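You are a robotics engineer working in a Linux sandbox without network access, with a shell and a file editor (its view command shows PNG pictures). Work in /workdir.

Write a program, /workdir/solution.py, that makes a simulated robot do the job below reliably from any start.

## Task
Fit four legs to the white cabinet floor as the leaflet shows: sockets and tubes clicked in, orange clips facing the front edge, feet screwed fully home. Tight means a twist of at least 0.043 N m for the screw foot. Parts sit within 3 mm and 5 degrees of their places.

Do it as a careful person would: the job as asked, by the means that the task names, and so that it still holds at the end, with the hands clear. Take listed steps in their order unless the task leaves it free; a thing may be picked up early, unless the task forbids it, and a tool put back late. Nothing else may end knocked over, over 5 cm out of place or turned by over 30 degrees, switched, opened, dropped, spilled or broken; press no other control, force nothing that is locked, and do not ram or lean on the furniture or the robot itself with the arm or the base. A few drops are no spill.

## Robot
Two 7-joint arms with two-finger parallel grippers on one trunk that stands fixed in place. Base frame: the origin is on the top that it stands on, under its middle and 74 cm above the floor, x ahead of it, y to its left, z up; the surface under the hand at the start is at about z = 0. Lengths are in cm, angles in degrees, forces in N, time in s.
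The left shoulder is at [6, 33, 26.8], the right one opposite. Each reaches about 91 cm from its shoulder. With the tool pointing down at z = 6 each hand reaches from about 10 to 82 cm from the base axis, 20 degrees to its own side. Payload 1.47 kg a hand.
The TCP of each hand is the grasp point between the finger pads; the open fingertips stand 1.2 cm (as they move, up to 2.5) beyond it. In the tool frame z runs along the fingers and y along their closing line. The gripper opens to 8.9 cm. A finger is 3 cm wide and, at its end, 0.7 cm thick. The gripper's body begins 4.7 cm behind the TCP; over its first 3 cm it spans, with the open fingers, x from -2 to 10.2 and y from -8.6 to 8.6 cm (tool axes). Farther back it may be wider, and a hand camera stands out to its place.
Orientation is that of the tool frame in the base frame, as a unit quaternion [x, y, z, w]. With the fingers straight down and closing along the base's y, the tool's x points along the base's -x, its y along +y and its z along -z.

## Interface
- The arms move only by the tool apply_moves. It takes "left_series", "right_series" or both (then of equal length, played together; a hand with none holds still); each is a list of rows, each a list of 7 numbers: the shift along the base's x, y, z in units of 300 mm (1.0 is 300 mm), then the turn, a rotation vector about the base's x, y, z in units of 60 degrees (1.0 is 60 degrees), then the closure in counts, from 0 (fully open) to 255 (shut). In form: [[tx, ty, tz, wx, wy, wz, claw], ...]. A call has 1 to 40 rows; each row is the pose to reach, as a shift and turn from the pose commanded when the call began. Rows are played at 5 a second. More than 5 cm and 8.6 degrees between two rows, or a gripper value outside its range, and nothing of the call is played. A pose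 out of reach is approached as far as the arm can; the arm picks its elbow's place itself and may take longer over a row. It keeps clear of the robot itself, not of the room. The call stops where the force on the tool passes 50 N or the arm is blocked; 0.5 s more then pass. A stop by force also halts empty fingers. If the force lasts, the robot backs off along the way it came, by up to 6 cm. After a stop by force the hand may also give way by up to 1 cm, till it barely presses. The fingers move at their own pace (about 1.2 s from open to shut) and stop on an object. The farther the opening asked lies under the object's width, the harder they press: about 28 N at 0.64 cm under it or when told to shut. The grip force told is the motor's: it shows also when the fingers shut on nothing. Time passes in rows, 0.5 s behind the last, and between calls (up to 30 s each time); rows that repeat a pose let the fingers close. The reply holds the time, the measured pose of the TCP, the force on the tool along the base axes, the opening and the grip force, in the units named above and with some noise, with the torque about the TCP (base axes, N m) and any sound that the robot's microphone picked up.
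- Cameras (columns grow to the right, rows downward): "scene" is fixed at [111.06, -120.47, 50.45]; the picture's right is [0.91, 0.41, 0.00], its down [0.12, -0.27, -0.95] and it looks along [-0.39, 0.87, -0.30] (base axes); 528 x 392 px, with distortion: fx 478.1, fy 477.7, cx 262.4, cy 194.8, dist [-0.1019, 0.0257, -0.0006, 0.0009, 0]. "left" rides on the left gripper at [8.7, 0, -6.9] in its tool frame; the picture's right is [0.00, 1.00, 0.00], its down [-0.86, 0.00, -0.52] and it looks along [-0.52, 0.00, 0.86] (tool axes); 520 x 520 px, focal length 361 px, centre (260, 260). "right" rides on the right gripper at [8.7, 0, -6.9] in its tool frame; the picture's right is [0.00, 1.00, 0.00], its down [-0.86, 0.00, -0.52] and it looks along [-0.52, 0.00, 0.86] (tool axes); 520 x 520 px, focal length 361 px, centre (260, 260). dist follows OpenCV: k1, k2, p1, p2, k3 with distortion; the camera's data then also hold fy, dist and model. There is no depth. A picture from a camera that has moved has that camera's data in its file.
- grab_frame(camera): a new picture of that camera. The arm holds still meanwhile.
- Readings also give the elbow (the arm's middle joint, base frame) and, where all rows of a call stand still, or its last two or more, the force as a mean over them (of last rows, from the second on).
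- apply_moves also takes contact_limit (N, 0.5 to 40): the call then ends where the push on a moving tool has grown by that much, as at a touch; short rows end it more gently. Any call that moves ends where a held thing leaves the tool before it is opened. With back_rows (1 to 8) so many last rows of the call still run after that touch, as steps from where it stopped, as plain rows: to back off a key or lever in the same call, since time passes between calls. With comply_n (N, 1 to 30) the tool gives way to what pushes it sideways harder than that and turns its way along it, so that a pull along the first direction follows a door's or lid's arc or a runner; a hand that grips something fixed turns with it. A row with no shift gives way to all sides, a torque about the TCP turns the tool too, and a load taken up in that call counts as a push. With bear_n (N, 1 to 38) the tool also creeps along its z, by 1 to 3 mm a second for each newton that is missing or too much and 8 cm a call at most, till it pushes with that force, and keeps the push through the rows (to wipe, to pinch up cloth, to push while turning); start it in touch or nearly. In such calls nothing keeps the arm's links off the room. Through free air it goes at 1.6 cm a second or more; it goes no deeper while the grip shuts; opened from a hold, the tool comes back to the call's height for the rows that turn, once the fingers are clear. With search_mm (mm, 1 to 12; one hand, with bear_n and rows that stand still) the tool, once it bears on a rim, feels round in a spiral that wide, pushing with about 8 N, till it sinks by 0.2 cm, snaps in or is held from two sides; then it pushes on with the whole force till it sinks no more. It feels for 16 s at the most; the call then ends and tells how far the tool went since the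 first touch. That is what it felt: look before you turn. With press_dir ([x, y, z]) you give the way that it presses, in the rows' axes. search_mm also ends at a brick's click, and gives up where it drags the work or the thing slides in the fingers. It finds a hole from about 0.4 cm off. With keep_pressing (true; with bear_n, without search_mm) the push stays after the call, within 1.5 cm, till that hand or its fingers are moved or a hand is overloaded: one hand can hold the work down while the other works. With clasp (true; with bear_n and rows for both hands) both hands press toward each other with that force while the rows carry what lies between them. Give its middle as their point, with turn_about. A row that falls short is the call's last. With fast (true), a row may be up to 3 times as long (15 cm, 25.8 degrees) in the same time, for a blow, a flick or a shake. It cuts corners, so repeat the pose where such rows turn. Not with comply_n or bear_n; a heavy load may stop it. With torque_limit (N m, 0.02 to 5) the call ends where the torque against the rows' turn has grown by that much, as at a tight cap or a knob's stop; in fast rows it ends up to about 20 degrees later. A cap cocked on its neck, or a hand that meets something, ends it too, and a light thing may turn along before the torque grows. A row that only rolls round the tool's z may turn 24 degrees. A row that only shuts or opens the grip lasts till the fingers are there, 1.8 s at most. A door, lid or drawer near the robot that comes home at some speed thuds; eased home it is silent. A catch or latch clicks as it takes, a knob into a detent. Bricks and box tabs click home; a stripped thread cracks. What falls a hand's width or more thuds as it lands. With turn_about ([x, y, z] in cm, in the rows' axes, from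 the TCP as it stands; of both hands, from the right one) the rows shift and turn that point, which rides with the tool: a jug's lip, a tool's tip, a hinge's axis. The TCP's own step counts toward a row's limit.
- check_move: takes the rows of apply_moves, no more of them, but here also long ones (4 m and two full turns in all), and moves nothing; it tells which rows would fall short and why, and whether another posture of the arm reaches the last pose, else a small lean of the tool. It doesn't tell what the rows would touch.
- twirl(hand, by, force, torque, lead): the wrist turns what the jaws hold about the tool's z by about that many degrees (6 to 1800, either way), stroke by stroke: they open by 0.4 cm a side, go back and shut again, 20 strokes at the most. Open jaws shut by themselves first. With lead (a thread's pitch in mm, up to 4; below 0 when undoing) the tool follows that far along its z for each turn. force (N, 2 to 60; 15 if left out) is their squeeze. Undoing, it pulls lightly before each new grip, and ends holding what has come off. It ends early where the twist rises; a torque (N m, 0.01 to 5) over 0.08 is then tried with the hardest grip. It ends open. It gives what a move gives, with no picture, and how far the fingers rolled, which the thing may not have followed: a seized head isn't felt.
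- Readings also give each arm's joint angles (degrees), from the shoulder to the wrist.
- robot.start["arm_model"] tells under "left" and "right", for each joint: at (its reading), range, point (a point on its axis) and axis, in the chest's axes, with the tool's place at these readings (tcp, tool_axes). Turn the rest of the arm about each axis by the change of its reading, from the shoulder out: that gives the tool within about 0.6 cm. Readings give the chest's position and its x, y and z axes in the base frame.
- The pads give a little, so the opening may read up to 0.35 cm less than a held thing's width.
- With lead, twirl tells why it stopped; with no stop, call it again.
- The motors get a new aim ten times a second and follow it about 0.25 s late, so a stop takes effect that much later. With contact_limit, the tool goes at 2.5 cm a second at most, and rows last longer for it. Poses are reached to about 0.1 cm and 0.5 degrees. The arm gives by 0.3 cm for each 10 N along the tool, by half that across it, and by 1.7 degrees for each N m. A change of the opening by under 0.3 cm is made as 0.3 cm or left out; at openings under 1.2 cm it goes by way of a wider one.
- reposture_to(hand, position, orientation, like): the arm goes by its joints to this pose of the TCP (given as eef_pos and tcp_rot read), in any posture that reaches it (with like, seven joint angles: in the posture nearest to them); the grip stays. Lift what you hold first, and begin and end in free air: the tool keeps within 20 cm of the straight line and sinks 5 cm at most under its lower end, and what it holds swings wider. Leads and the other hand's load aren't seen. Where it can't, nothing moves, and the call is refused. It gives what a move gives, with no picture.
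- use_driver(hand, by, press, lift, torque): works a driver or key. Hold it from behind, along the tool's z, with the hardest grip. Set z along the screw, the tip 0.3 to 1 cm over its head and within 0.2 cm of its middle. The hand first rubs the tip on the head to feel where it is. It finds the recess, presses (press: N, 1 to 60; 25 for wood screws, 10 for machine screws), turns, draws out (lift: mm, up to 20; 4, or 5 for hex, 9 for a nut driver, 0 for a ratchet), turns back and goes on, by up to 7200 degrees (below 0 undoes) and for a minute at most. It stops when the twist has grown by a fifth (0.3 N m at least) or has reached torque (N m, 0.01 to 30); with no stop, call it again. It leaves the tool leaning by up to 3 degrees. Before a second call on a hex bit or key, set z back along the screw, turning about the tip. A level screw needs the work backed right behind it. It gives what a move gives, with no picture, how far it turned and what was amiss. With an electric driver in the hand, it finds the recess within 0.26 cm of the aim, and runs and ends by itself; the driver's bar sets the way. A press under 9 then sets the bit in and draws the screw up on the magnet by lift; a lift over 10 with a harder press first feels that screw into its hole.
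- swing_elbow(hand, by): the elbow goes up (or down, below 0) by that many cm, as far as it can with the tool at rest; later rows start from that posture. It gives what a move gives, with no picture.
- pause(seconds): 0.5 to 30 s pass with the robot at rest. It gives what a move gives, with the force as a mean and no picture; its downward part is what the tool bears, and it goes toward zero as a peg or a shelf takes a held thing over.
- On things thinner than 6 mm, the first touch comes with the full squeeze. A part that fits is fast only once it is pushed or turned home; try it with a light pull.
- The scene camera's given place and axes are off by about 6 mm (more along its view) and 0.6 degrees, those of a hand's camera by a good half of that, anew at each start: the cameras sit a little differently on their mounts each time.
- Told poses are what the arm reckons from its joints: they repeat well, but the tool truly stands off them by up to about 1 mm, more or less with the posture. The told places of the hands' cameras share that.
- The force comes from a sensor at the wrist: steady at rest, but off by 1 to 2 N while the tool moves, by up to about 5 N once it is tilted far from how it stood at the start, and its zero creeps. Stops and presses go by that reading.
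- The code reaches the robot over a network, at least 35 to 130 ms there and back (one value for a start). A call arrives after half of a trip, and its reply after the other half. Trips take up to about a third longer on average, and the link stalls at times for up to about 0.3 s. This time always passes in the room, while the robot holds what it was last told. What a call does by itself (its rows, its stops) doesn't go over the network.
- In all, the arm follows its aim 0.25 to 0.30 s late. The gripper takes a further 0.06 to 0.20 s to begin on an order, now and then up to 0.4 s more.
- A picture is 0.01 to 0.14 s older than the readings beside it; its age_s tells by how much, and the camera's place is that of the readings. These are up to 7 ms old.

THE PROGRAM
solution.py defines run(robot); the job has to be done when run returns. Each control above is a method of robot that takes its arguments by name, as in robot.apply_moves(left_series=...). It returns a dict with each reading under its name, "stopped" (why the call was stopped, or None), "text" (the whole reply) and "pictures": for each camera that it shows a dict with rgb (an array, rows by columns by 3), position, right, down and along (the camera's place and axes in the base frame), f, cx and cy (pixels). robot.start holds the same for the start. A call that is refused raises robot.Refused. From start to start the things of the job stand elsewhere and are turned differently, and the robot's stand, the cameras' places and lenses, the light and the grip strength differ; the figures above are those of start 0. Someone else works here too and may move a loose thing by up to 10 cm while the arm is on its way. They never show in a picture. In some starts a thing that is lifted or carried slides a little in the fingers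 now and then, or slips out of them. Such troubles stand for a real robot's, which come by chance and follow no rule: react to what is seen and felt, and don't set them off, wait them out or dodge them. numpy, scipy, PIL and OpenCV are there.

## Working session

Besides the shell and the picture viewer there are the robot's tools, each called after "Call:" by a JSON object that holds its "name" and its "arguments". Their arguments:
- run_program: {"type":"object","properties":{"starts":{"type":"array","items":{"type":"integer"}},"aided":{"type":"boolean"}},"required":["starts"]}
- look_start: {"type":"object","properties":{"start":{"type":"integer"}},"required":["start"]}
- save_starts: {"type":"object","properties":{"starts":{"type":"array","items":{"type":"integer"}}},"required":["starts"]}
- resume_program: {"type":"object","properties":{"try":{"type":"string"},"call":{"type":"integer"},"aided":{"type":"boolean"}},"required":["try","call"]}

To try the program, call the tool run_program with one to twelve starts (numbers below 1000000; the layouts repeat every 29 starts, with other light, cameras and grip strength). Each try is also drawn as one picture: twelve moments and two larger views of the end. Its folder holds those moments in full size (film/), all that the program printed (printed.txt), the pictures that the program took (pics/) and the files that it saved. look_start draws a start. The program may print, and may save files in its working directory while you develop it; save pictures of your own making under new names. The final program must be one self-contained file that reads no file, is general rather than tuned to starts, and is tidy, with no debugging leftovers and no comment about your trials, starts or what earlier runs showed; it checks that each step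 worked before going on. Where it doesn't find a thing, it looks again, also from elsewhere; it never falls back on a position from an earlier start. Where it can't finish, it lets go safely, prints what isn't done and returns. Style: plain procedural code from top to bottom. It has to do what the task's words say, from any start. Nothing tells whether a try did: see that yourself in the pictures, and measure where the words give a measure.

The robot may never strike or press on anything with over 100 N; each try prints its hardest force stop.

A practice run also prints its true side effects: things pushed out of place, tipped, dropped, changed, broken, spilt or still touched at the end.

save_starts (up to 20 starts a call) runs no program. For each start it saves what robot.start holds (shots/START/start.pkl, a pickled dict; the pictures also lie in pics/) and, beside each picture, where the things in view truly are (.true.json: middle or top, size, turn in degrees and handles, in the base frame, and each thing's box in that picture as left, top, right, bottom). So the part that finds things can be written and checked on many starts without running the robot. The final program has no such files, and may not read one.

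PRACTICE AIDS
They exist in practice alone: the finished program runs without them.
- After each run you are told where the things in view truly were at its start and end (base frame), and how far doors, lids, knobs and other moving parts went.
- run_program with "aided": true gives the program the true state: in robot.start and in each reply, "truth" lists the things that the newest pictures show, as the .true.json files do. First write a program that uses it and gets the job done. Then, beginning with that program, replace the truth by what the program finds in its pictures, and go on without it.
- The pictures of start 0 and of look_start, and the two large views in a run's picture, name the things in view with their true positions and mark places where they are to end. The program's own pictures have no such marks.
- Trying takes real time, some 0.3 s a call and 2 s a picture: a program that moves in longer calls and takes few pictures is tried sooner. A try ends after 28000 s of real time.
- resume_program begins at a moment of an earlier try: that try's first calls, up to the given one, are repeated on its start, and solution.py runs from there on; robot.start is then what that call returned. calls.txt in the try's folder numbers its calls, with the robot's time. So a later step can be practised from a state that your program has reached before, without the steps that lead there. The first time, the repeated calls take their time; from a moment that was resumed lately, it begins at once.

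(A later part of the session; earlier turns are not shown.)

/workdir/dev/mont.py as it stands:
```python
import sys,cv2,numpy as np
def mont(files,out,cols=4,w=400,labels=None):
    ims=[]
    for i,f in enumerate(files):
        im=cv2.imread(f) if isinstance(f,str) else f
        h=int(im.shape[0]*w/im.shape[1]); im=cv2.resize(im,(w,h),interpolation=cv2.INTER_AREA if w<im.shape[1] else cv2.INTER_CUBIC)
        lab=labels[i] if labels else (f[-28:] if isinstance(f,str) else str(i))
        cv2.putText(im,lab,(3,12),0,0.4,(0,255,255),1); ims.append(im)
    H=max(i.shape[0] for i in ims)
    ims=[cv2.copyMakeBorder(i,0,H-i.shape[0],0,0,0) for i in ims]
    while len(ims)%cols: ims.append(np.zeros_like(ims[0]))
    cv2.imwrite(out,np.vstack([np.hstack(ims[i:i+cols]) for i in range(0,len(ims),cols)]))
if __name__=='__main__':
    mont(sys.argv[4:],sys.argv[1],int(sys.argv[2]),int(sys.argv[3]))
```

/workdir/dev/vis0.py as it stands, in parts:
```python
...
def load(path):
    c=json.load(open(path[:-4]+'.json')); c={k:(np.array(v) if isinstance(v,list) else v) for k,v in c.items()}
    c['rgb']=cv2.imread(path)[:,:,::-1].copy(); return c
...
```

Call:
{"name": "run_program", "arguments": {"starts": [1,2,3,4], "aided": true}}

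```text
start 1: the program ran to its end; ended at 759 s after 333 calls; force stops 0; side effects: none; picture: runs/009_start1/film.png
truly, at the start (base frame, cm): cabinet floor panel middle [49.8, -8.1, 0.9], turned 92.0 degrees; toe kick clip middle [63.6, -39.0, 2.9], turned -168.0 degrees; toe kick clip middle [67.2, 32.8, 2.9], turned 27.0 degrees; leg socket middle [57.1, -45.7, 3.2], turned 102.0 degrees; leg tube middle [49.8, -47.3, 4.7], turned 102.0 degrees; screw foot middle [42.3, -49.0, 2.9], turned 102.0 degrees; leg socket middle [61.9, 26.0, 3.2], turned 117.0 degrees; leg tube middle [55.2, 22.7, 4.7], turned 117.0 degrees; screw foot middle [48.3, 19.2, 2.9], turned 117.0 degrees; leg socket middle [55.2, -37.1, 3.2], turned 102.0 degrees; leg tube middle [47.9, -38.7, 4.7], turned 102.0 degrees; screw foot middle [40.4, -40.4, 2.9], turned 102.0 degrees; leg socket middle [57.9, 33.9, 3.2], turned 117.0 degrees; leg tube middle [51.2, 30.5, 4.7], turned 117.0 degrees; screw foot middle [44.4, 27.0, 2.9], turned 117.0 degrees; left leg board middle [52.3, -42.3, 1.1], turned 102.0 degrees
truly, at the end (base frame, cm): cabinet floor panel middle [49.8, -8.0, 0.9], turned 92.0 degrees; toe kick clip middle [59.5, -21.7, 5.7], turned 88.0 degrees; toe kick clip middle [58.5, 6.2, 5.7], turned 83.0 degrees; leg socket middle [41.8, -22.3, 2.8], turned 107.0 degrees; leg tube middle [41.8, -22.3, 6.6], turned 107.0 degrees; screw foot middle [41.7, -22.3, 9.8], turned 162.0 degrees; leg socket middle [40.8, 5.6, 2.8], turned 51.0 degrees; leg tube middle [40.8, 5.6, 6.6], turned 51.0 degrees; screw foot middle [40.8, 5.6, 9.8], turned 126.0 degrees; leg socket middle [58.8, -21.7, 2.8], turned 100.0 degrees; leg tube middle [58.8,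 -21.7, 6.6], turned 99.0 degrees; screw foot middle [58.8, -21.7, 9.8], turned 129.0 degrees; leg socket middle [57.8, 6.3, 2.8], turned 54.0 degrees; leg tube middle [57.8, 6.3, 6.6], turned 54.0 degrees; screw foot middle [57.8, 6.3, 9.8], turned 99.0 degrees; left leg board middle [52.2, -42.3, 1.1], turned 102.0 degrees
 []
   12N left 0.00 [-0.5, -0.4, 11.5] []
   15N left -0.02 [0.3, -0.6, 13.5] []
   18N left -0.15 [-1.0, -0.8, 17.2] ['heard: snap']
   -> ([58.8, -21.7, 6.6], 102.0, 0) 
loose tube [([49.8, -47.3, 4.7], 102.0, 0)]
tube 2 right grip (3.2, 28.1) inhand [-0.02  0.02  3.42] 0 panel ([49.8, -8.1, 0.9], 92.0, 0) 
   5N left 0.06 [-1.1, -0.4, 3.5] []
   12N left 0.04 [-1.0, 0.4, 11.2] []
   15N left 0.03 [-0.3, -0.2, 14.4] []
   18N left -0.08 [-2.1, -0.6, 18.7] ['heard: snap']
   -> ([41.8, -22.4, 6.6], 107.0, 0) 
loose clip [([63.6, -39.0, 2.9], -168.0, 0), ([67.2, 32.8, 2.9], 27.0, 0)]
clip 1 left grip (4.06, 27.8) inhand [-0.04  0.04  2.09] 0 panel ([49.8, -8.1, 0.9], 92.0, 0) 
   5N left 2.81 [0.5, 0.2, 0.0] []
   -> ([58.5, 6.3, 5.7], 91.0, 0) 
loose clip [([63.6, -39.0, 2.9], -168.0, 0)]
clip 0 right grip (4.06, 26.9) inhand [-0.07  0.09  2.09] 0 panel ([49.8, -8.1, 0.9], 92.0, 0) 
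   5N left 2.74 [0.4, -0.5, -0.2] []
   -> ([59.5, -21.7, 5.7], 90.0, 0) 
loose foot [([42.3, -49.0, 2.9], 102.0, 0), ([48.3, 19.2, 2.9], 117.0, 0), ([40.4, -40.4, 2.9], 102.0, 0), ([44.4, 27.0, 2.9], 117.0, 0)]
foot 1 left grip (5.06, 27.9) inhand [-0.07  0.06  2.94] 0 panel ([49.8, -8.1, 0.9], 92.0, 0) 
   5N left 0.04 [-0.6, 0.1, 5.1] []
   twirl 453.0 [57.72  6.3  12.38] ['fingers rolled: 1040.0', 'strokes: 8', 'stopped: the twist at the wrist rose to the torque asked for']
   -> ([57.8, 6.3, 9.8], 99.0, 0) ([58.5, 6.2, 5.7], 83.0, 0)
loose foot [([42.3, -49.0, 2.9], 102.0, 0), ([48.3, 19.2, 2.9], 117.0, 0), ([40.4, -40.4, 2.9], 102.0, 0)]
foot 3 left grip (5.12, 27.2) inhand [0.06 0.05 2.95] 0 panel ([49.8, -8.0, 0.9], 92.0, 0) 
   5N left 0.03 [-0.9, 0.5, 5.1] []
   twirl 547.0 [40.77  5.6  12.46] ['fingers rolled: 1050.0', 'strokes: 7']
   -> ([40.8, 5.6, 9.8], 126.0, 0) 
loose foot [([42.3, -49.0, 2.9], 102.0, 0), ([40.4, -40.4, 2.9], 102.0, 0)]
foot 0 right grip (5.12, 27.0) inhand [0.02 0.06 2.88] 0 panel ([49.8, -8.0, 0.9], 92.0, 0) 
   5N left 0.02 [-1.9, -0.8, 5.9] []
   twirl 657.8 [ 58.77 -21.75  12.41] ['fingers rolled: 1040.0', 'strokes: 8', 'stopped: the twist at the wrist rose to the torque asked for']
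   -> ([58.7, -21.7, 9.8], 129.0, 0) ([59.5, -21.7, 5.7], 88.0, 0)
loose foot [([42.3, -49.0, 2.9], 102.0, 0)]
foot 2 right grip (5.09, 27.5) inhand [-0.08 -0.04  2.91] 0 panel ([49.8, -8.0, 0.9], 92.0, 0) 
   5N left 0.03 [-2.4, -1.2, 3.8] []
   twirl 751.8 [ 41.74 -22.34  12.44] ['fingers rolled: 1060.0', 'strokes: 7']
   -> ([41.7, -22.3, 9.8], 162.0, 0)

start 2: the program ran to its end; ended at 648 s after 337 calls; force stops 0; side effects: none; picture: runs/009_start2/film.png
truly, at the start (base frame, cm): cabinet floor panel middle [54.9, -20.1, 0.9], turned 88.0 degrees; toe kick clip middle [64.8, -56.7, 2.9], turned 166.0 degrees; toe kick clip middle [64.8, 12.7, 2.9], turned 1.0 degrees; leg socket middle [56.0, -59.8, 3.2], turned 76.0 degrees; leg tube middle [48.8, -58.0, 4.7], turned 76.0 degrees; screw foot middle [41.3, -56.1, 2.9], turned 76.0 degrees; leg socket middle [57.1, 8.8, 3.2], turned 91.0 degrees; leg tube middle [49.6, 8.7, 4.7], turned 91.0 degrees; screw foot middle [41.9, 8.5, 2.9], turned 91.0 degrees; leg socket middle [58.2, -51.3, 3.2], turned 76.0 degrees; leg tube middle [50.9, -49.5, 4.7], turned 76.0 degrees; screw foot middle [43.4, -47.6, 2.9], turned 76.0 degrees; leg socket middle [56.9, 17.6, 3.2], turned 91.0 degrees; leg tube middle [49.4, 17.5, 4.7], turned 91.0 degrees; screw foot middle [41.7, 17.3, 2.9], turned 91.0 degrees; left leg board middle [53.2, -54.6, 1.1], turned 76.0 degrees
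truly, at the end (base frame, cm): cabinet floor panel middle [54.8, -20.0, 0.9], turned 88.0 degrees; toe kick clip middle [63.5, -34.3, 5.7], turned 89.0 degrees; toe kick clip middle [64.5, -6.3, 5.7], turned 83.0 degrees; leg socket middle [45.8, -33.7, 2.8], turned 88.0 degrees; leg tube middle [45.8, -33.7, 6.6], turned 88.0 degrees; screw foot middle [45.8, -33.7, 10.8], turned -95.0 degrees; leg socket middle [46.8, -5.7, 2.8], turned 38.0 degrees; leg tube middle [46.7, -5.7, 6.6], turned 39.0 degrees; screw foot middle [46.7, -5.7, 9.8], turned 84.0 degrees; leg socket middle [62.8, -34.3, 2.8], turned 88.0 degrees; leg tube middle [62.8, -34.3, 6.6], turned 88.0 degrees; screw foot middle [62.8, -34.3, 10.8], turned -94.0 degrees; leg socket middle [63.8, -6.3, 2.8], turned 55.0 degrees; leg tube middle [63.8, -6.2, 6.6], turned 55.0 degrees; screw foot middle [63.8, -6.2, 9.8], turned 101.0 degrees; left leg board middle [53.2, -54.6, 1.1], turned 76.0 degrees
.4, 5.7], 84.0, 0) 
loose clip [([64.8, -56.7, 2.9], 166.0, 0)]
clip 0 right grip (4.09, 27.1) inhand [-0.05 -0.05  2.25] 0 panel ([54.9, -20.1, 0.9], 88.0, 0) 
   5N left 2.58 [0.1, 0.5, -0.4] []
   -> ([63.6, -34.4, 5.7], 90.0, 0) 
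loose foot [([41.3, -56.1, 2.9], 76.0, 0), ([41.8, 8.5, 2.9], 91.0, 0), ([43.4, -47.6, 2.9], 76.0, 0), ([41.6, 17.3, 2.9], 91.0, 0)]
foot 1 left grip (5.12, 27.4) inhand [ 0.05 -0.02  2.93] 0 panel ([54.9, -20.1, 0.9], 88.0, 0) 
   5N left 0.06 [-1.5, 0.6, 4.7] []
   twirl 445.7 [63.79 -6.28 12.26] ['fingers rolled: 1060.0', 'strokes: 7']
   -> ([63.8, -6.3, 9.8], 101.0, 0) ([64.5, -6.4, 5.7], 84.0, 0)
loose foot [([41.3, -56.1, 2.9], 76.0, 0), ([41.8, 8.5, 2.9], 91.0, 0), ([43.4, -47.6, 2.9], 76.0, 0)]
foot 3 left grip (5.07, 27.1) inhand [-0.06 -0.02  2.97] 0 panel ([54.9, -20.1, 0.9], 88.0, 0) 
   5N left 0.01 [-0.2, 0.5, 3.7] []
   twirl 551.2 [46.79 -5.79 12.77] ['fingers rolled: 1041.0', 'strokes: 8', 'stopped: the twist at the wrist rose to the torque asked for']
   -> ([46.7, -5.8, 9.8], 84.0, 1) 
loose foot [([41.3, -56.1, 2.9], 76.0, 0), ([43.4, -47.6, 2.9], 76.0, 0)]
foot 0 right grip (5.07, 27.5) inhand [-0.03 -0.02  2.85] 0 panel ([54.9, -20.1, 0.9], 88.0, 0) 
   5N left 0.01 [-1.0, 0.1, 4.4] []
   twirl 599.3 [ 63.12 -34.2   13.83] ['the right upper arm leant on something, up to 44 N', 'hardest press of base, trunk or arm so far: 42 N', 'stops so far: 1', 'stopped: the arm was blocked (upper arm on something outside); the commanded pose is now the measured one', 'fingers rolled: 190.0', 'strokes: 2']
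STOP stopped in row 1 (right hand): the arm was blocked (upper arm on something outside); the commanded pose is now the measured one
   -> ([62.9, -34.4, 10.8], -93.0, 0) ([63.6, -34.3, 5.7], 90.0, 0)
STOP stopped in row 1 (right hand): the arm was blocked (upper arm on something outside); the commanded pose is now the measured one
loose foot [([41.3, -56.1, 2.9], 76.0, 0)]
foot 2 right grip (5.12, 28.0) inhand [ 0.   -0.04  2.94] 0 panel ([54.8, -20.1, 0.9], 88.0, 0) 
   5N left 0.20 [0.5, 0.2, -0.3] ['hardest press of base, trunk or arm so far: 54 N', 'stops so far: 4']
   twirl 638.1 [ 45.85 -33.81  13.52] ['the right upper arm leant on something, up to 59 N', 'hardest press of base, trunk or arm so far: 58 N', 'stops so far: 5', 'stopped: the arm was blocked (upper arm on something outside); the commanded pose is now the measured one', 'fingers rolled: 161.0', 'strokes: 2']
   -> ([45.8, -33.7, 10.8], -95.0, 0)

start 3: the program ran to its end; ended at 681 s after 333 calls; force stops 0; side effects: none; picture: runs/009_start3/film.png
truly, at the start (base frame, cm): cabinet floor panel middle [50.9, -7.9, 0.9], turned 95.0 degrees; toe kick clip middle [63.0, -39.8, 2.9], turned -170.0 degrees; toe kick clip middle [68.8, 25.1, 2.9], turned -4.0 degrees; leg socket middle [56.2, -46.2, 3.2], turned 100.0 degrees; leg tube middle [48.9, -47.5, 4.7], turned 100.0 degrees; screw foot middle [41.3, -48.9, 2.9], turned 100.0 degrees; leg socket middle [60.8, 21.9, 3.2], turned 86.0 degrees; leg tube middle [53.3, 22.4, 4.7], turned 86.0 degrees; screw foot middle [40.4, 22.6, 2.5], turned 61.0 degrees; leg socket middle [54.7, -37.5, 3.2], turned 100.0 degrees; leg tube middle [47.3, -38.9, 4.7], turned 100.0 degrees; screw foot middle [39.7, -40.2, 2.9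], turned 100.0 degrees; leg socket middle [61.3, 30.7, 3.2], turned 86.0 degrees; leg tube middle [53.8, 31.2, 4.7], turned 86.0 degrees; screw foot middle [46.2, 31.6, 2.9], turned 86.0 degrees; leg leaflet middle [21.8, -5.4, 13.3], turned 91.0 degrees
truly, at the end (base frame, cm): cabinet floor panel middle [50.9, -7.9, 0.9], turned 95.0 degrees; toe kick clip middle [61.3, -21.1, 5.7], turned 92.0 degrees; toe kick clip middle [58.9, 6.8, 5.7], turned 94.0 degrees; leg socket middle [43.6, -22.6, 2.8], turned 105.0 degrees; leg tube middle [43.6, -22.6, 6.6], turned 105.0 degrees; screw foot middle [43.6, -22.6, 9.8], turned 168.0 degrees; leg socket middle [41.2, 5.3, 2.8], turned 51.0 degrees; leg tube middle [41.2, 5.3, 6.6], turned 52.0 degrees; screw foot middle [36.8, 16.8, 1.9], turned -134.0 degrees; leg socket middle [60.5, -21.1, 2.8], turned 94.0 degrees; leg tube middle [60.6, -21.1, 6.6], turned 94.0 degrees; screw foot middle [60.6, -21.1, 9.8], turned 123.0 degrees; leg socket middle [58.2, 6.8, 2.8], turned 64.0 degrees; leg tube middle [58.2, 6.8, 6.6], turned 64.0 degrees; screw foot middle [41.2, 5.3, 9.8], turned 80.0 degrees; left leg board middle [51.5, -42.6, 1.1], turned 100.0 degrees
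2 [-0.6, -1.3, 13.9] []
   18N left -0.07 [-1.0, -0.7, 16.5] ['heard: snap']
   -> ([60.6, -21.1, 6.6], 102.0, 0) 
loose tube [([48.9, -47.5, 4.7], 100.0, 0)]
tube 2 right grip (3.21, 27.4) inhand [-0.09  0.02  3.38] 1 panel ([50.9, -7.9, 0.9], 95.0, 0) 
   5N left 0.07 [-0.6, -0.3, 1.2] []
   12N left 0.01 [-1.9, -0.4, 13.1] []
   15N left -0.09 [-2.6, -0.7, 14.8] ['heard: snap']
   -> ([43.7, -22.6, 6.6], 106.0, 0) 
loose clip [([63.0, -39.8, 2.9], -170.0, 0), ([68.7, 25.1, 2.9], -4.0, 0)]
clip 1 left grip (4.08, 26.9) inhand [-0.16 -0.01  2.12] 1 panel ([50.9, -7.9, 0.9], 95.0, 0) 
   5N left 2.41 [-0.1, 0.0, 0.1] []
   -> ([58.9, 6.9, 5.7], 94.0, 0) 
loose clip [([63.0, -39.8, 2.9], -170.0, 0)]
clip 0 right grip (4.08, 26.9) inhand [-0.03 -0.02  2.11] 0 panel ([50.9, -7.9, 0.9], 95.0, 0) 
   5N left 2.69 [-0.2, -0.3, 0.1] []
   -> ([61.3, -21.0, 5.7], 100.0, 0) 
loose foot [([41.3, -48.9, 2.9], 100.0, 0), ([40.4, 22.6, 2.5], 61.0, 0), ([39.7, -40.2, 2.9], 100.0, 0), ([46.1, 31.6, 2.9], 86.0, 0)]
foot 1 left grip (0.0, 23.1) inhand [-23.52   0.65  19.01] 67 panel ([50.9, -7.9, 0.9], 95.0, 0) !! SLID
   5N left -8.22 [0.2, -0.1, 0.1] []
   twirl 376.3 [66.97  2.57 20.07] ['fingers rolled: 0.0', 'strokes: 0', 'stopped: the jaws are shut, and hold nothing']
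   -> ([36.8, 16.8, 1.9], -134.0, 67) ([58.9, 6.9, 5.7], 94.0, 0)
loose foot [([41.3, -48.9, 2.9], 100.0, 0), ([36.8, 16.8, 1.9], -134.0, 67), ([39.7, -40.2, 2.9], 100.0, 0), ([46.1, 31.6, 2.9], 86.0, 0)]
foot 3 left grip (5.13, 27.5) inhand [0.08 0.08 2.96] 0 panel ([50.9, -7.9, 0.9], 95.0, 0) 
   5N left -0.04 [-1.8, 1.4, 6.1] []
   twirl 470.4 [41.37  5.29 12.35] ['fingers rolled: 1050.0', 'strokes: 7']
   -> ([41.2, 5.3, 9.8], 80.0, 0) 
loose foot [([41.3, -48.9, 2.9], 100.0, 0), ([36.8, 16.8, 1.9], -134.0, 67), ([39.7, -40.2, 2.9], 100.0, 0)]
foot 0 right grip (5.13, 26.9) inhand [0.02 0.02 2.9 ] 0 panel ([50.9, -7.9, 0.9], 95.0, 0) 
   5N left -0.00 [-2.1, -0.8, 4.9] []
   twirl 580.6 [ 60.59 -21.17  12.44] ['fingers rolled: 1038.0', 'strokes: 8', 'stopped: the twist at the wrist rose to the torque asked for']
   -> ([60.6, -21.1, 9.8], 123.0, 0) ([61.3, -21.1, 5.7], 92.0, 0)
loose foot [([41.3, -48.9, 2.9], 100.0, 0), ([36.8, 16.8, 1.9], -134.0, 67)]
foot 2 right grip (5.04, 27.5) inhand [-0.08  0.02  2.95] 0 panel ([50.9, -7.9, 0.9], 95.0, 0) 
   5N left 0.02 [-1.1, -1.4, 4.3] []
   twirl 674.4 [ 43.62 -22.64  12.37] ['fingers rolled: 1050.0', 'strokes: 7']
   -> ([43.6, -22.6, 9.8], 168.0, 0)

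start 4: the program ran to its end; ended at 746 s after 335 calls; force stops 0; side effects: none; picture: runs/009_start4/film.png
truly, at the start (base frame, cm): cabinet floor panel middle [53.2, -7.0, 0.9], turned 98.0 degrees; toe kick clip middle [67.3, -44.2, 2.9], turned 174.0 degrees; toe kick clip middle [67.8, 26.9, 2.9], turned 2.0 degrees; leg socket middle [59.1, -48.5, 3.2], turned 84.0 degrees; leg tube middle [51.6, -47.7, 4.7], turned 84.0 degrees; screw foot middle [43.9, -46.9, 2.9], turned 84.0 degrees; leg socket middle [60.2, 22.9, 3.2], turned 92.0 degrees; leg tube middle [52.7, 22.7, 4.7], turned 92.0 degrees; screw foot middle [45.0, 22.4, 2.9], turned 92.0 degrees; leg socket middle [60.0, -39.7, 3.2], turned 84.0 degrees; leg tube middle [52.5, -39.0, 4.7], turned 84.0 degrees; screw foot middle [39.7, -37.8, 2.5], turned -100.0 degrees; leg socket middle [59.8, 31.7, 3.2], turned 92.0 degrees; leg tube middle [52.4, 31.5, 4.7], turned 92.0 degrees; screw foot middle [39.6, 31.8, 2.5], turned 48.0 degrees; right leg board middle [56.0, 27.2, 1.1], turned 92.0 degrees
truly, at the end (base frame, cm): cabinet floor panel middle [53.1, -7.0, 0.9], turned 98.0 degrees; toe kick clip middle [64.2, -19.6, 5.7], turned 98.0 degrees; toe kick clip middle [60.3, 7.9, 5.7], turned 90.0 degrees; leg socket middle [46.6, -22.1, 2.8], turned 105.0 degrees; leg tube middle [46.6, -22.1, 6.6], turned 100.0 degrees; screw foot middle [46.7, -22.1, 9.9], turned 149.0 degrees; leg socket middle [42.7, 5.7, 2.8], turned 59.0 degrees; leg tube middle [42.7, 5.7, 6.6], turned 53.0 degrees; screw foot middle [42.8, 5.7, 9.8], turned 89.0 degrees; leg socket middle [63.4, -19.7, 2.8], turned 100.0 degrees; leg tube middle [63.4, -19.7, 6.6], turned 100.0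 degrees; screw foot middle [63.4, -19.7, 9.8], turned -83.0 degrees; leg socket middle [59.6, 8.0, 2.8], turned 64.0 degrees; leg tube middle [59.6, 8.0, 6.6], turned 63.0 degrees; screw foot middle [59.6, 8.0, 9.8], turned 27.0 degrees; teal crew t-shirt middle [22.8, -51.3, 4.4], its own corners (two of the hem, then the upper outer ends) [[32.2, -50.5, 0.3], [21.8, -53.2, 0.2], [30.9, -38.4, 1.2], [29.7, -57.2, 0.1]], the middle of its top edge [11.8, -48.1, 0.4], 12% lying open
3, 4.7] []
   12N left 0.05 [-1.5, -0.2, 11.6] []
   15N left 0.04 [-1.4, -0.6, 15.2] []
   18N left -0.09 [-1.8, -0.2, 18.0] ['heard: snap']
   -> ([63.5, -19.7, 6.6], 103.0, 0) 
loose tube [([51.6, -47.7, 4.7], 84.0, 0)]
tube 2 right grip (3.19, 27.5) inhand [ 0.02 -0.07  3.43] 1 panel ([53.1, -7.0, 0.9], 98.0, 0) 
   5N left 0.00 [-2.5, -1.1, 5.9] []
   12N left -0.01 [-0.2, 0.0, 9.7] []
   15N left -0.03 [-1.1, -0.1, 15.1] []
   18N left -0.14 [0.5, -0.2, 15.9] ['heard: snap']
   -> ([46.7, -22.1, 6.6], 100.0, 0) 
loose clip [([67.3, -44.2, 2.9], 174.0, 0), ([67.8, 26.9, 2.9], 2.0, 0)]
clip 1 left grip (4.08, 27.0) inhand [0.1  0.01 2.09] 0 panel ([53.1, -7.0, 0.9], 98.0, 0) 
   5N left 2.46 [-0.1, -0.2, -0.1] []
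   -> ([60.3, 8.0, 5.7], 92.0, 0) 
loose clip [([67.3, -44.2, 2.9], 174.0, 0)]
clip 0 right grip (4.08, 26.8) inhand [ 0.04 -0.11  2.09] 0 panel ([53.1, -7.0, 0.9], 98.0, 0) 
   5N left 2.52 [0.1, 0.1, -0.5] []
   -> ([64.2, -19.6, 5.7], 101.0, 0) 
loose foot [([43.9, -46.9, 2.9], 84.0, 0), ([44.9, 22.4, 2.9], 92.0, 0), ([39.7, -37.8, 2.5], -100.0, 0), ([39.6, 31.8, 2.5], 48.0, 0)]
foot 1 left grip (5.12, 27.9) inhand [0.04 0.03 2.95] 0 panel ([53.1, -7.0, 0.9], 98.0, 0) 
   5N left -0.03 [-0.3, -0.3, 3.8] []
   twirl 442.7 [59.58  8.08 12.38] ['fingers rolled: 1030.0', 'strokes: 8', 'stopped: the twist at the wrist rose to the torque asked for']
   -> ([59.6, 8.1, 9.8], 27.0, 0) ([60.3, 8.0, 5.7], 90.0, 0)
loose foot [([43.9, -46.9, 2.9], 84.0, 0), ([44.9, 22.4, 2.9], 92.0, 0), ([39.7, -37.8, 2.5], -100.0, 0)]
foot 3 left grip (5.12, 27.5) inhand [0.05 0.04 2.96] 0 panel ([53.1, -7.0, 0.9], 98.0, 0) 
   5N left -0.03 [0.2, -0.7, 2.4] []
   twirl 535.7 [42.78  5.77 12.5 ] ['fingers rolled: 1060.0', 'strokes: 7']
   -> ([42.8, 5.7, 9.8], 89.0, 0) 
loose foot [([43.9, -46.9, 2.9], 84.0, 0), ([39.7, -37.8, 2.5], -100.0, 0)]
foot 0 right grip (5.12, 27.9) inhand [ 0.11 -0.01  2.92] 0 panel ([53.1, -7.0, 0.9], 98.0, 0) 
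   5N left 0.02 [-0.1, -0.9, 5.2] []
   twirl 644.9 [ 63.49 -19.73  12.31] ['fingers rolled: 1031.0', 'strokes: 8', 'stopped: the twist at the wrist rose to the torque asked for']
   -> ([63.4, -19.6, 9.8], -83.0, 0) ([64.2, -19.6, 5.7], 98.0, 0)
loose foot [([43.9, -46.9, 2.9], 84.0, 0)]
foot 2 right grip (5.08, 26.7) inhand [0.04 0.04 3.02] 1 panel ([53.1, -7.0, 0.9], 98.0, 0) 
   5N left -0.02 [-0.4, -0.1, 4.8] []
   twirl 739.9 [ 46.73 -22.19  12.21] ['fingers rolled: 1050.0', 'strokes: 7']
   -> ([46.7, -22.1, 9.9], 149.0, 1)
```

```bash
cd /workdir; ls runs; cat runs/*_start2/printed.txt | cut -c1-220 | head -150; grep -H '!!\|STOP\|Error' runs/01*/printed.txt runs/009*/printed.txt | cut -c1-300
```

```text
002_start1
004_start0
005_start0
006_start0
007_start0
008_start0
009_start1
009_start2
009_start3
009_start4
loose socket [([56.0, -59.8, 3.2], 76.0, 0), ([57.1, 8.8, 3.2], 91.0, 0), ([58.2, -51.3, 3.2], 76.0, 0), ([56.9, 17.6, 3.2], 91.0, 0)]
socket 1 left grip (4.09, 27.4) inhand [0.01 0.04 2.19] 1 panel ([54.9, -20.1, 0.9], 88.0, 0) 
   5N left 0.84 [-0.7, -0.4, 4.9] []
   12N left 0.52 [-1.5, 1.1, 11.0] []
   15N left 0.46 [0.3, -0.1, 14.7] []
   18N left 0.34 [0.0, -0.5, 16.5] []
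   21N left -0.04 [0.9, -0.3, 19.8] ['heard: snap']
   -> ([63.8, -6.4, 2.8], 56.0, 0) 
loose socket [([56.0, -59.8, 3.2], 76.0, 0), ([57.0, 8.8, 3.2], 91.0, 0), ([58.2, -51.3, 3.2], 76.0, 0)]
socket 3 left grip (4.09, 27.5) inhand [0.11 0.02 2.1 ] 0 panel ([54.9, -20.1, 0.9], 88.0, 0) 
   5N left 0.85 [-0.5, 0.2, 5.1] []
   12N left 0.52 [-1.0, 0.3, 10.7] []
   15N left 0.44 [-0.8, 1.3, 14.9] []
   18N left 0.40 [-0.3, -0.3, 16.7] []
   21N left -0.01 [1.0, -0.2, 19.3] ['heard: snap']
   -> ([46.8, -5.9, 2.8], 47.0, 0) 
loose socket [([56.0, -59.8, 3.2], 76.0, 0), ([58.2, -51.3, 3.2], 76.0, 0)]
socket 0 right grip (4.09, 27.5) inhand [ 0.01 -0.06  2.14] 0 panel ([54.9, -20.1, 0.9], 88.0, 0) 
   5N left 0.82 [-1.0, 0.6, 5.0] []
   12N left 0.50 [-0.7, 0.7, 10.7] []
   15N left 0.41 [0.9, 0.7, 13.4] []
   18N left 0.16 [3.2, 0.2, 13.5] []
   21N left -0.08 [0.5, 0.5, 20.4] ['heard: snap']
   -> ([62.9, -34.4, 2.8], 89.0, 0) 
loose socket [([56.0, -59.8, 3.2], 76.0, 0)]
socket 2 right grip (4.09, 27.9) inhand [ 0.01 -0.04  2.31] 0 panel ([54.9, -20.1, 0.9], 88.0, 0) 
   5N left 0.74 [-0.7, -0.2, 5.9] []
   12N left 0.41 [-2.0, 0.9, 12.2] []
   15N left 0.33 [-1.2, 0.6, 15.1] []
   18N left 0.28 [0.0, 0.3, 16.3] []
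   21N left -0.10 [0.3, 0.1, 19.9] ['heard: snap']
   -> ([45.9, -33.8, 2.8], 89.0, 0) 
loose tube [([48.7, -58.0, 4.7], 76.0, 0), ([49.5, 8.7, 4.7], 91.0, 0), ([50.9, -49.4, 4.7], 76.0, 0), ([49.3, 17.5, 4.7], 91.0, 0)]
tube 1 left grip (3.19, 27.8) inhand [-0.03  0.04  3.47] 0 panel ([54.9, -20.1, 0.9], 88.0, 0) 
   5N left -0.09 [0.4, -0.2, 3.2] []
   12N left -0.11 [-0.1, -0.4, 11.5] []
   15N left -0.12 [0.5, 0.1, 14.2] []
   18N left -0.20 [-1.0, 0.7, 17.4] ['heard: snap']
   -> ([63.8, -6.4, 6.6], 56.0, 0) 
loose tube [([48.7, -58.0, 4.7], 76.0, 0), ([49.5, 8.7, 4.7], 91.0, 0), ([50.9, -49.4, 4.7], 76.0, 0)]
tube 3 left grip (3.19, 27.4) inhand [ 0.08 -0.05  3.41] 0 panel ([54.9, -20.1, 0.9], 88.0, 0) 
   5N left 0.06 [0.2, 0.1, 5.1] []
   12N left 0.06 [0.2, 0.6, 11.8] []
   15N left 0.05 [0.2, 0.6, 14.3] []
   18N left -0.06 [-0.1, 0.9, 17.2] ['heard: snap']
   -> ([46.8, -5.9, 6.6], 47.0, 0) 
loose tube [([48.7, -58.0, 4.7], 76.0, 0), ([50.9, -49.4, 4.7], 76.0, 0)]
tube 0 right grip (3.19, 27.6) inhand [-0.03 -0.06  3.4 ] 0 panel ([54.9, -20.1, 0.9], 88.0, 0) 
   5N left 0.04 [-1.4, 1.4, 4.9] []
   12N left 0.02 [-0.4, 1.1, 12.0] []
   15N left 0.02 [-0.3, 1.2, 13.3] []
   18N left -0.09 [-0.7, 0.9, 17.4] ['heard: snap']
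   -> ([62.9, -34.4, 6.6], 88.0, 0) 
loose tube [([48.7, -58.0, 4.7], 76.0, 0)]
tube 2 right grip (3.19, 28.1) inhand [ 0.02 -0.01  3.3 ] 0 panel ([54.9, -20.1, 0.9], 88.0, 0) 
   5N left 0.12 [-1.3, 0.7, 5.2] []
   12N left 0.10 [-1.6, 1.5, 12.6] []
   15N left -0.01 [-1.6, 1.2, 14.6] ['heard: snap']
   -> ([45.9, -33.8, 6.6], 89.0, 0) 
loose clip [([64.8, -56.7, 2.9], 166.0, 0), ([64.8, 12.7, 2.9], 1.0, 0)]
clip 1 left grip (4.09, 26.9) inhand [ 0.07 -0.01  2.18] 0 panel ([54.9, -20.1, 0.9], 88.0, 0) 
   5N left 2.22 [0.1, 0.3, 0.5] []
   -> ([64.5, -6.4, 5.7], 84.0, 0) 
loose clip [([64.8, -56.7, 2.9], 166.0, 0)]
clip 0 right grip (4.09, 27.1) inhand [-0.05 -0.05  2.25] 0 panel ([54.9, -20.1, 0.9], 88.0, 0) 
   5N left 2.58 [0.1, 0.5, -0.4] []
   -> ([63.6, -34.4, 5.7], 90.0, 0) 
loose foot [([41.3, -56.1, 2.9], 76.0, 0), ([41.8, 8.5, 2.9], 91.0, 0), ([43.4, -47.6, 2.9], 76.0, 0), ([41.6, 17.3, 2.9], 91.0, 0)]
foot 1 left grip (5.12, 27.4) inhand [ 0.05 -0.02  2.93] 0 panel ([54.9, -20.1, 0.9], 88.0, 0) 
   5N left 0.06 [-1.5, 0.6, 4.7] []
   twirl 445.7 [63.79 -6.28 12.26] ['fingers rolled: 1060.0', 'strokes: 7']
   -> ([63.8, -6.3, 9.8], 101.0, 0) ([64.5, -6.4, 5.7], 84.0, 0)
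loose foot [([41.3, -56.1, 2.9], 76.0, 0), ([41.8, 8.5, 2.9], 91.0, 0), ([43.4, -47.6, 2.9], 76.0, 0)]
foot 3 left grip (5.07, 27.1) inhand [-0.06 -0.02  2.97] 0 panel ([54.9, -20.1, 0.9], 88.0, 0) 
   5N left 0.01 [-0.2, 0.5, 3.7] []
   twirl 551.2 [46.79 -5.79 12.77] ['fingers rolled: 1041.0', 'strokes: 8', 'stopped: the twist at the wrist rose to the torque asked for']
   -> ([46.7, -5.8, 9.8], 84.0, 1) 
loose foot [([41.3, -56.1, 2.9], 76.0, 0), ([43.4, -47.6, 2.9], 76.0, 0)]
foot 0 right grip (5.07, 27.5) inhand [-0.03 -0.02  2.85] 0 panel ([54.9, -20.1, 0.9], 88.0, 0) 
   5N left 0.01 [-1.0, 0.1, 4.4] []
   twirl 599.3 [ 63.12 -34.2   13.83] ['the right upper arm leant on something, up to 44 N', 'hardest press of base, trunk or arm so far: 42 N', 'stops so far: 1', 'stopped: the arm was blocked (upper arm on something ou
STOP stopped in row 1 (right hand): the arm was blocked (upper arm on something outside); the commanded pose is now the measured one
   -> ([62.9, -34.4, 10.8], -93.0, 0) ([63.6, -34.3, 5.7], 90.0, 0)
STOP stopped in row 1 (right hand): the arm was blocked (upper arm on something outside); the commanded pose is now the measured one
loose foot [([41.3, -56.1, 2.9], 76.0, 0)]
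foot 2 right grip (5.12, 28.0) inhand [ 0.   -0.04  2.94] 0 panel ([54.8, -20.1, 0.9], 88.0, 0) 
   5N left 0.20 [0.5, 0.2, -0.3] ['hardest press of base, trunk or arm so far: 54 N', 'stops so far: 4']
   twirl 638.1 [ 45.85 -33.81  13.52] ['the right upper arm leant on something, up to 59 N', 'hardest press of base, trunk or arm so far: 58 N', 'stops so far: 5', 'stopped: the arm was blocked (upper arm on something ou
   -> ([45.8, -33.7, 10.8], -95.0, 0) 
runs/009_start1/printed.txt:tube 1 left grip (3.2, 28.1) inhand [-0.11 -0.04  3.55] 0 panel ([49.8, -8.1, 0.9], 92.0, 0) !! SLID
runs/009_start1/printed.txt:tube 3 left grip (3.2, 28.2) inhand [-0.11  0.03  3.77] 1 panel ([49.8, -8.1, 0.9], 92.0, 0) !! SLID
runs/009_start2/printed.txt:STOP stopped in row 1 (right hand): the arm was blocked (upper arm on something outside); the commanded pose is now the measured one
runs/009_start2/printed.txt:STOP stopped in row 1 (right hand): the arm was blocked (upper arm on something outside); the commanded pose is now the measured one
runs/009_start3/printed.txt:foot 1 left grip (0.0, 23.1) inhand [-23.52   0.65  19.01] 67 panel ([50.9, -7.9, 0.9], 95.0, 0) !! SLIDgrep: runs/01*/printed.txt: No such file or directory
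```

View /workdir/runs/009_start2/film.png

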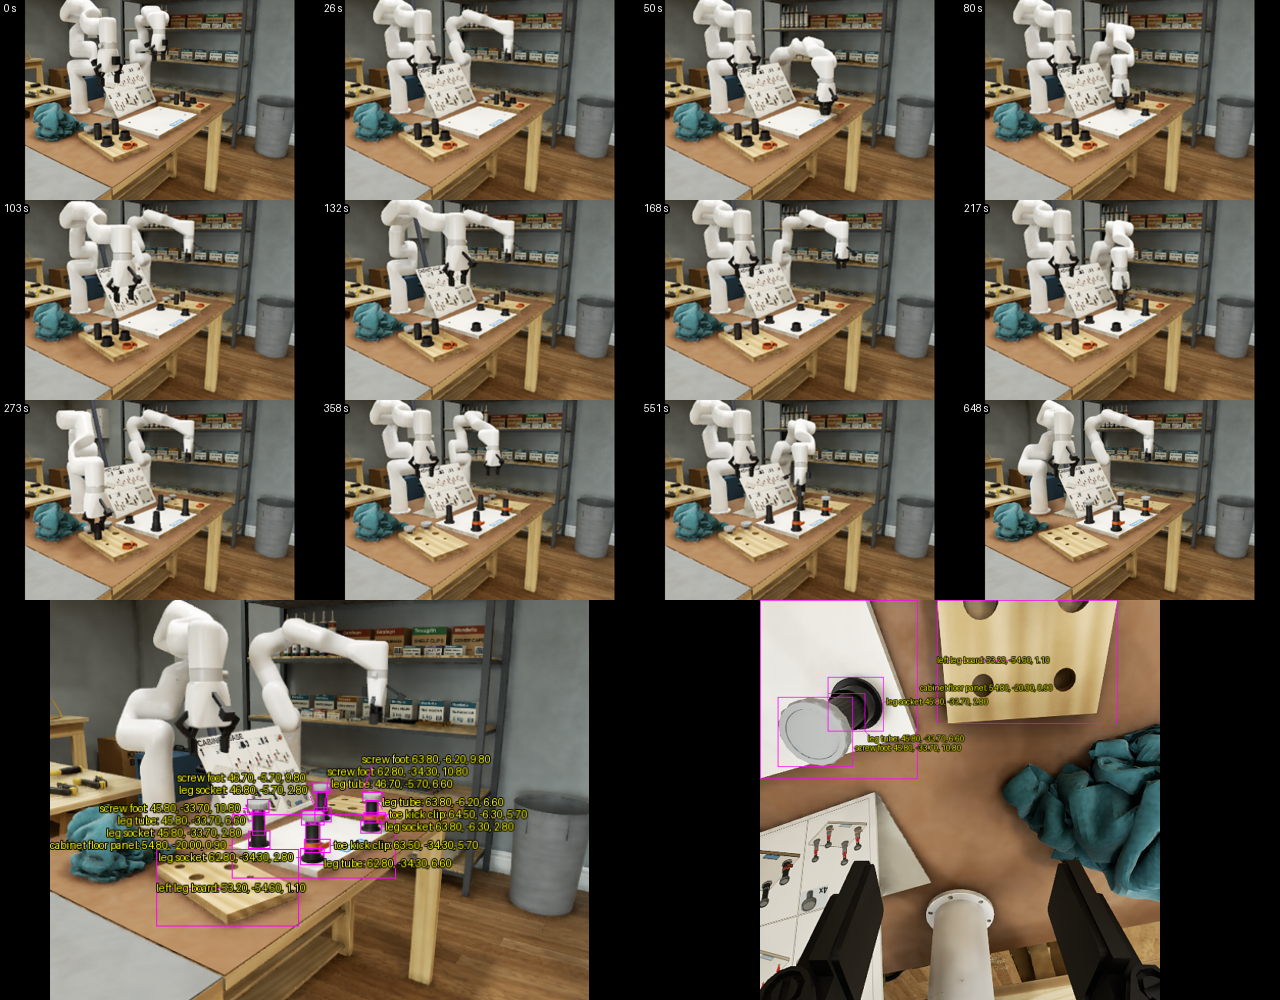

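```bash
cd /workdir; cat > /tmp/a.py <<'E'
import sys; sys.path.insert(0,'dev')
import pickle,numpy as np
from mont import mont
L=pickle.load(open('runs/009_start3/log.pkl','rb'))
idx=[i for i,e in enumerate(L) if e['tag']=='pick foot'][0]
for e in L[idx-1:idx+5]: print(e['tag'],e['r'][e['h']+'_eef_pos'],[(t['centre'],t['yaw'],t['tilt']) for t in e['truth'] if 'foot' in t['name']])
mont([L[i]['pic']['rgb'][:,:,::-1].copy() for i in (idx-1,idx,idx+3)],'pics/m1.png',3,520)
L=pickle.load(open('runs/009_start2/log.pkl','rb'))
for e in L[-20:]: h=e['h']; print(e['tag'],h,e['r'][h+'_eef_pos'],e['r'][h+'_joint angles'],e['r'][h+'_elbow'])
L=pickle.load(open('runs/009_start1/log.pkl','rb'))
for e in L[-16:]: h=e['h']; print(e['tag'],h,e['r'][h+'_eef_pos'],e['r'][h+'_joint angles'],e['r'][h+'_elbow'])
E
python3 /tmp/a.py; ls runs/009_start2/film
```

```text
survey [58.07, 25.96, 26.04] [([41.3, -48.9, 2.9], 100.0, 0), ([40.4, 22.6, 2.5], 61.0, 0), ([39.7, -40.2, 2.9], 100.0, 0), ([46.1, 31.6, 2.9], 86.0, 0)]
pick foot [40.39, 22.56, 13.37] [([41.3, -48.9, 2.9], 100.0, 0), ([40.4, 22.6, 2.5], 61.0, 0), ([39.7, -40.2, 2.9], 100.0, 0), ([46.1, 31.6, 2.9], 86.0, 0)]
place foot [58.13, 6.7, 20.82] [([41.3, -48.9, 2.9], 100.0, 0), ([36.8, 16.8, 1.9], -134.0, 67), ([39.7, -40.2, 2.9], 100.0, 0), ([46.1, 31.6, 2.9], 86.0, 0)]
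done foot [66.84, 2.63, 21.05] [([41.3, -48.9, 2.9], 100.0, 0), ([36.8, 16.8, 1.9], -134.0, 67), ([39.7, -40.2, 2.9], 100.0, 0), ([46.1, 31.6, 2.9], 86.0, 0)]
survey [57.98, 25.92, 26.0] [([41.3, -48.9, 2.9], 100.0, 0), ([36.8, 16.8, 1.9], -134.0, 67), ([39.7, -40.2, 2.9], 100.0, 0), ([46.1, 31.6, 2.9], 86.0, 0)]
pick foot [46.11, 31.65, 13.86] [([41.3, -48.9, 2.9], 100.0, 0), ([36.8, 16.8, 1.9], -134.0, 67), ([39.7, -40.2, 2.9], 100.0, 0), ([46.1, 31.6, 2.9], 86.0, 0)]
survey right [58.04, -42.03, 25.88] [-14.9, 10.6, 5.5, 98.7, -1.1, 71.2, 1.0] [16.3, -35.21, 54.59]
pick clip right [64.57, -57.46, 12.96] [-32.0, 38.4, 12.9, 79.9, -9.0, 63.0, -93.4] [25.49, -43.8, 46.58]
place clip right [62.9, -34.44, 18.85] [-7.8, 21.0, 7.4, 96.4, -2.9, 62.8, 2.5] [21.3, -34.4, 52.29]
done clip right [63.01, -34.42, 17.9] [-7.5, 21.5, 7.0, 97.2, -2.8, 61.3, 2.5] [21.48, -34.4, 52.2]
survey left [58.01, 26.15, 26.08] [16.3, 9.7, -9.6, 99.7, 1.9, 70.9, -1.6] [15.89, 30.99, 54.8]
pick foot left [41.74, 17.3, 13.8] [24.0, -7.3, -0.4, 140.9, 0.2, 46.9, -0.5] [7.4, 32.39, 56.5]
place foot left [63.65, -6.36, 20.93] [34.4, 61.4, -0.8, 25.9, 1.1, 92.5, -0.5] [29.28, 17.09, 36.22]
done foot left [63.69, -6.2, 20.91] [30.2, 65.9, 24.8, 18.8, -22.5, 96.6, -156.5] [29.71, 16.71, 34.38]
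survey left [58.03, 26.06, 25.94] [9.6, 9.5, -2.2, 100.1, 0.4, 70.3, -0.5] [15.89, 31.48, 54.81]
pick foot left [41.79, 8.54, 13.76] [22.6, 0.6, 11.8, 132.1, 0.0, 47.9, 0.1] [10.61, 29.88, 55.99]
place foot left [46.83, -5.84, 20.97] [28.7, 19.3, 17.2, 96.1, -6.0, 65.3, 3.8] [17.9, 24.71, 52.79]
done foot left [46.72, -5.8, 20.97] [11.0, 22.7, 38.8, 95.9, -15.2, 66.8, -109.0] [20.22, 26.9, 52.3]
survey right [58.05, -41.99, 25.99] [-11.2, 10.0, 1.5, 99.5, -0.2, 70.3, 0.3] [16.1, -34.89, 54.8]
pick foot right [43.33, -47.62, 13.79] [-16.4, -5.5, -5.0, 139.0, -0.5, 46.7, 0.1] [8.21, -34.11, 56.5]
place foot right [62.95, -34.31, 20.95] [-4.8, 20.2, 4.2, 93.8, -1.8, 66.3, 0.9] [21.01, -33.91, 52.5]
done foot right [63.17, -33.97, 18.24] [53.5, 77.4, -102.4, 92.4, 79.0, 101.6, 175.2] [27.0, -13.31, 34.29]
survey right [57.98, -41.96, 25.97] [54.5, 51.9, -95.7, 95.8, 51.5, 90.7, -33.9] [23.5, -17.48, 45.29]
pick foot right [41.25, -56.1, 13.76] [52.0, 55.5, -98.0, 130.0, 58.2, 74.3, -42.5] [24.7, -17.51, 44.01]
place foot right [45.78, -33.73, 21.04] [88.6, 61.2, -112.1, 128.7, 54.6, 87.1, -44.2] [11.51, -8.4, 42.59]
done foot right [45.89, -33.75, 20.94] [80.9, 75.9, -114.8, 126.9, 63.5, 100.2, 151.5] [15.09, -6.22, 36.11]
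survey left [57.98, 26.07, 26.02] [0.9, 9.6, 7.3, 100.0, -1.3, 70.7, 1.0] [16.0, 32.22, 54.79]
pick foot left [44.4, 27.06, 13.8] [1.3, -7.9, 7.3, 141.5, 1.7, 46.6, -1.7] [7.09, 32.3, 56.5]
place foot left [57.79, 6.21, 21.04] [14.2, 23.5, 16.3, 89.9, -7.2, 67.7, 4.6] [21.49, 27.61, 51.7]
done foot left [57.72, 6.22, 21.01] [0.9, 26.1, 33.1, 89.7, -14.9, 68.9, -109.6] [22.8, 29.9, 51.19]
survey left [58.0, 26.05, 26.09] [-3.0, 9.7, 11.7, 99.9, -2.3, 70.7, 1.6] [15.99, 32.5, 54.8]
pick foot left [48.36, 19.14, 13.85] [1.8, 2.5, 16.4, 129.8, -0.7, 47.9, 0.6] [12.3, 31.3, 55.91]
place foot left [40.86, 5.67, 21.05] [12.0, -4.5, 25.6, 124.6, 2.0, 59.3, -2.0] [7.9, 30.31, 56.4]
done foot left [40.76, 5.54, 20.96] [13.3, -4.1, 24.6, 124.3, 1.8, 59.7, -151.7] [8.1, 30.3, 56.39]
survey right [57.91, -42.07, 25.97] [13.2, 11.0, -25.4, 99.4, 5.0, 70.9, -3.8] [16.5, -32.9, 54.69]
pick foot right [40.38, -40.4, 13.89] [13.8, -16.6, -25.9, 148.2, -9.9, 47.6, 7.7] [2.8, -36.09, 56.21]
place foot right [58.77, -21.65, 20.98] [25.5, 14.7, -14.9, 102.0, 4.3, 63.9, -2.9] [17.71, -28.9, 53.89]
done foot right [58.72, -21.78, 20.98] [27.0, 14.5, -16.6, 102.5, 4.6, 63.6, 115.1] [17.59, -28.8, 53.91]
survey right [58.07, -41.96, 25.97] [5.5, 10.4, -16.8, 99.5, 3.3, 70.3, -2.3] [16.29, -33.5, 54.71]
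pick foot right [42.29, -49.03, 13.82] [-0.9, -6.9, -22.7, 139.9, -3.9, 46.6, 2.9] [7.2, -34.99, 56.53]
place foot right [41.79, -22.31, 21.01] [20.5, -17.4, -3.5, 137.7, -1.3, 59.6, 1.0] [2.59, -34.59, 56.32]
done foot right [41.73, -22.34, 21.01] [-3.1, -18.3, 18.5, 137.7, 6.4, 60.0, 154.9] [1.6, -31.09, 56.19]
00_0s.png
01_26s.png
02_50s.png
03_80s.png
04_103s.png
05_132s.png
06_168s.png
07_217s.png
08_273s.png
09_358s.png
10_551s.png
11_648s.png
```

View /workdir/pics/m1.png

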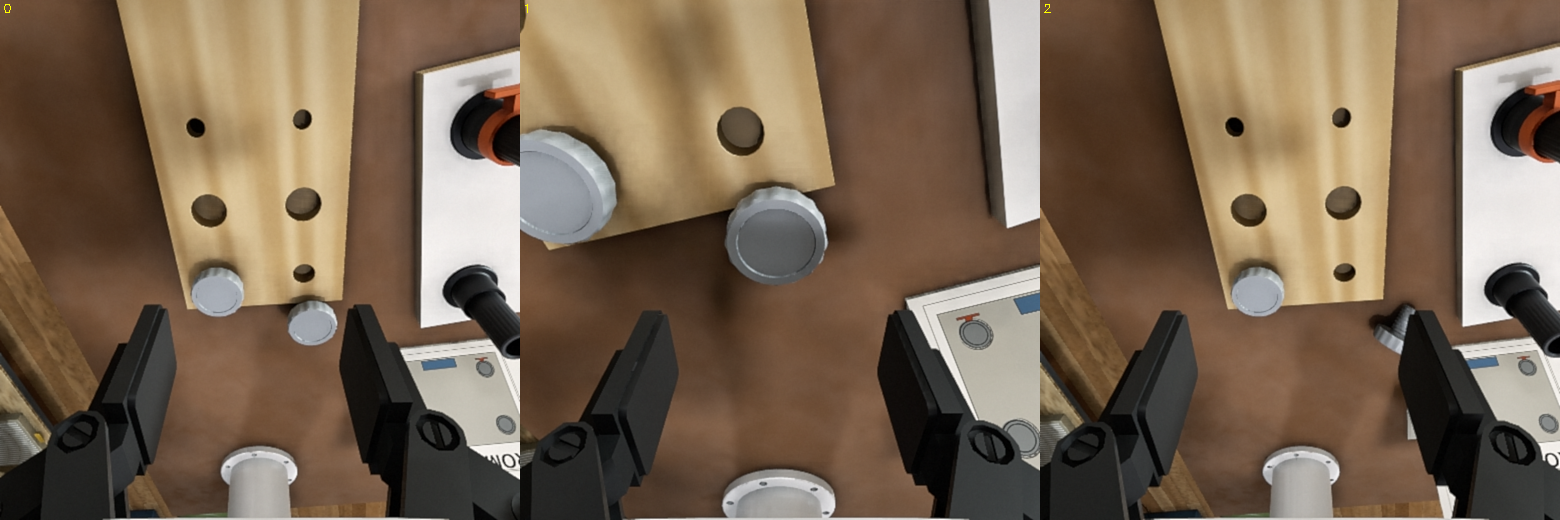

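```bash
cd /workdir; grep -n "" runs/009_start3/calls.txt | awk '$2>335 && $2<372' | cut -d: -f2 | tr '\n' ';'; echo; awk '$2>340 && $2<460' runs/009_start1/calls.txt | tr '\n' ';'
```

```text
230 336.6 s apply_moves;231 337.4 s apply_moves;232 337.5 s grab_frame;233 338.6 s apply_moves;234 339.4 s apply_moves;235 343.1 s apply_moves;236 344.3 s apply_moves;237 345.3 s apply_moves;238 345.4 s grab_frame;239 346.5 s apply_moves;240 348.7 s apply_moves;241 349.8 s apply_moves;242 351.8 s apply_moves;243 351.9 s grab_frame;244 353.0 s apply_moves;245 354.6 s apply_moves;246 355.7 s apply_moves;247 355.8 s grab_frame;248 356.8 s apply_moves;249 358.7 s apply_moves;250 360.1 s apply_moves;251 362.8 s apply_moves;252 364.4 s apply_moves;253 364.5 s grab_frame;254 366.1 s apply_moves;255 366.9 s apply_moves;256 370.6 s apply_moves;
234 340.1 s apply_moves;235 343.8 s apply_moves;236 345.0 s apply_moves;237 346.1 s apply_moves;238 346.2 s grab_frame;239 347.3 s apply_moves;240 349.6 s apply_moves;241 351.4 s apply_moves;242 354.3 s apply_moves;243 354.4 s grab_frame;244 355.5 s apply_moves;245 357.9 s apply_moves;246 358.9 s apply_moves;247 359.1 s grab_frame;248 360.5 s apply_moves;249 362.7 s apply_moves;250 364.2 s apply_moves;251 367.0 s apply_moves;252 367.9 s apply_moves;253 368.0 s grab_frame;254 369.1 s apply_moves;255 369.9 s apply_moves;256 373.6 s apply_moves;257 375.3 s apply_moves;258 376.3 s apply_moves;259 453.0 s twirl;260 455.1 s apply_moves;261 455.9 s apply_moves;262 456.0 s grab_frame;263 456.9 s apply_moves;
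```

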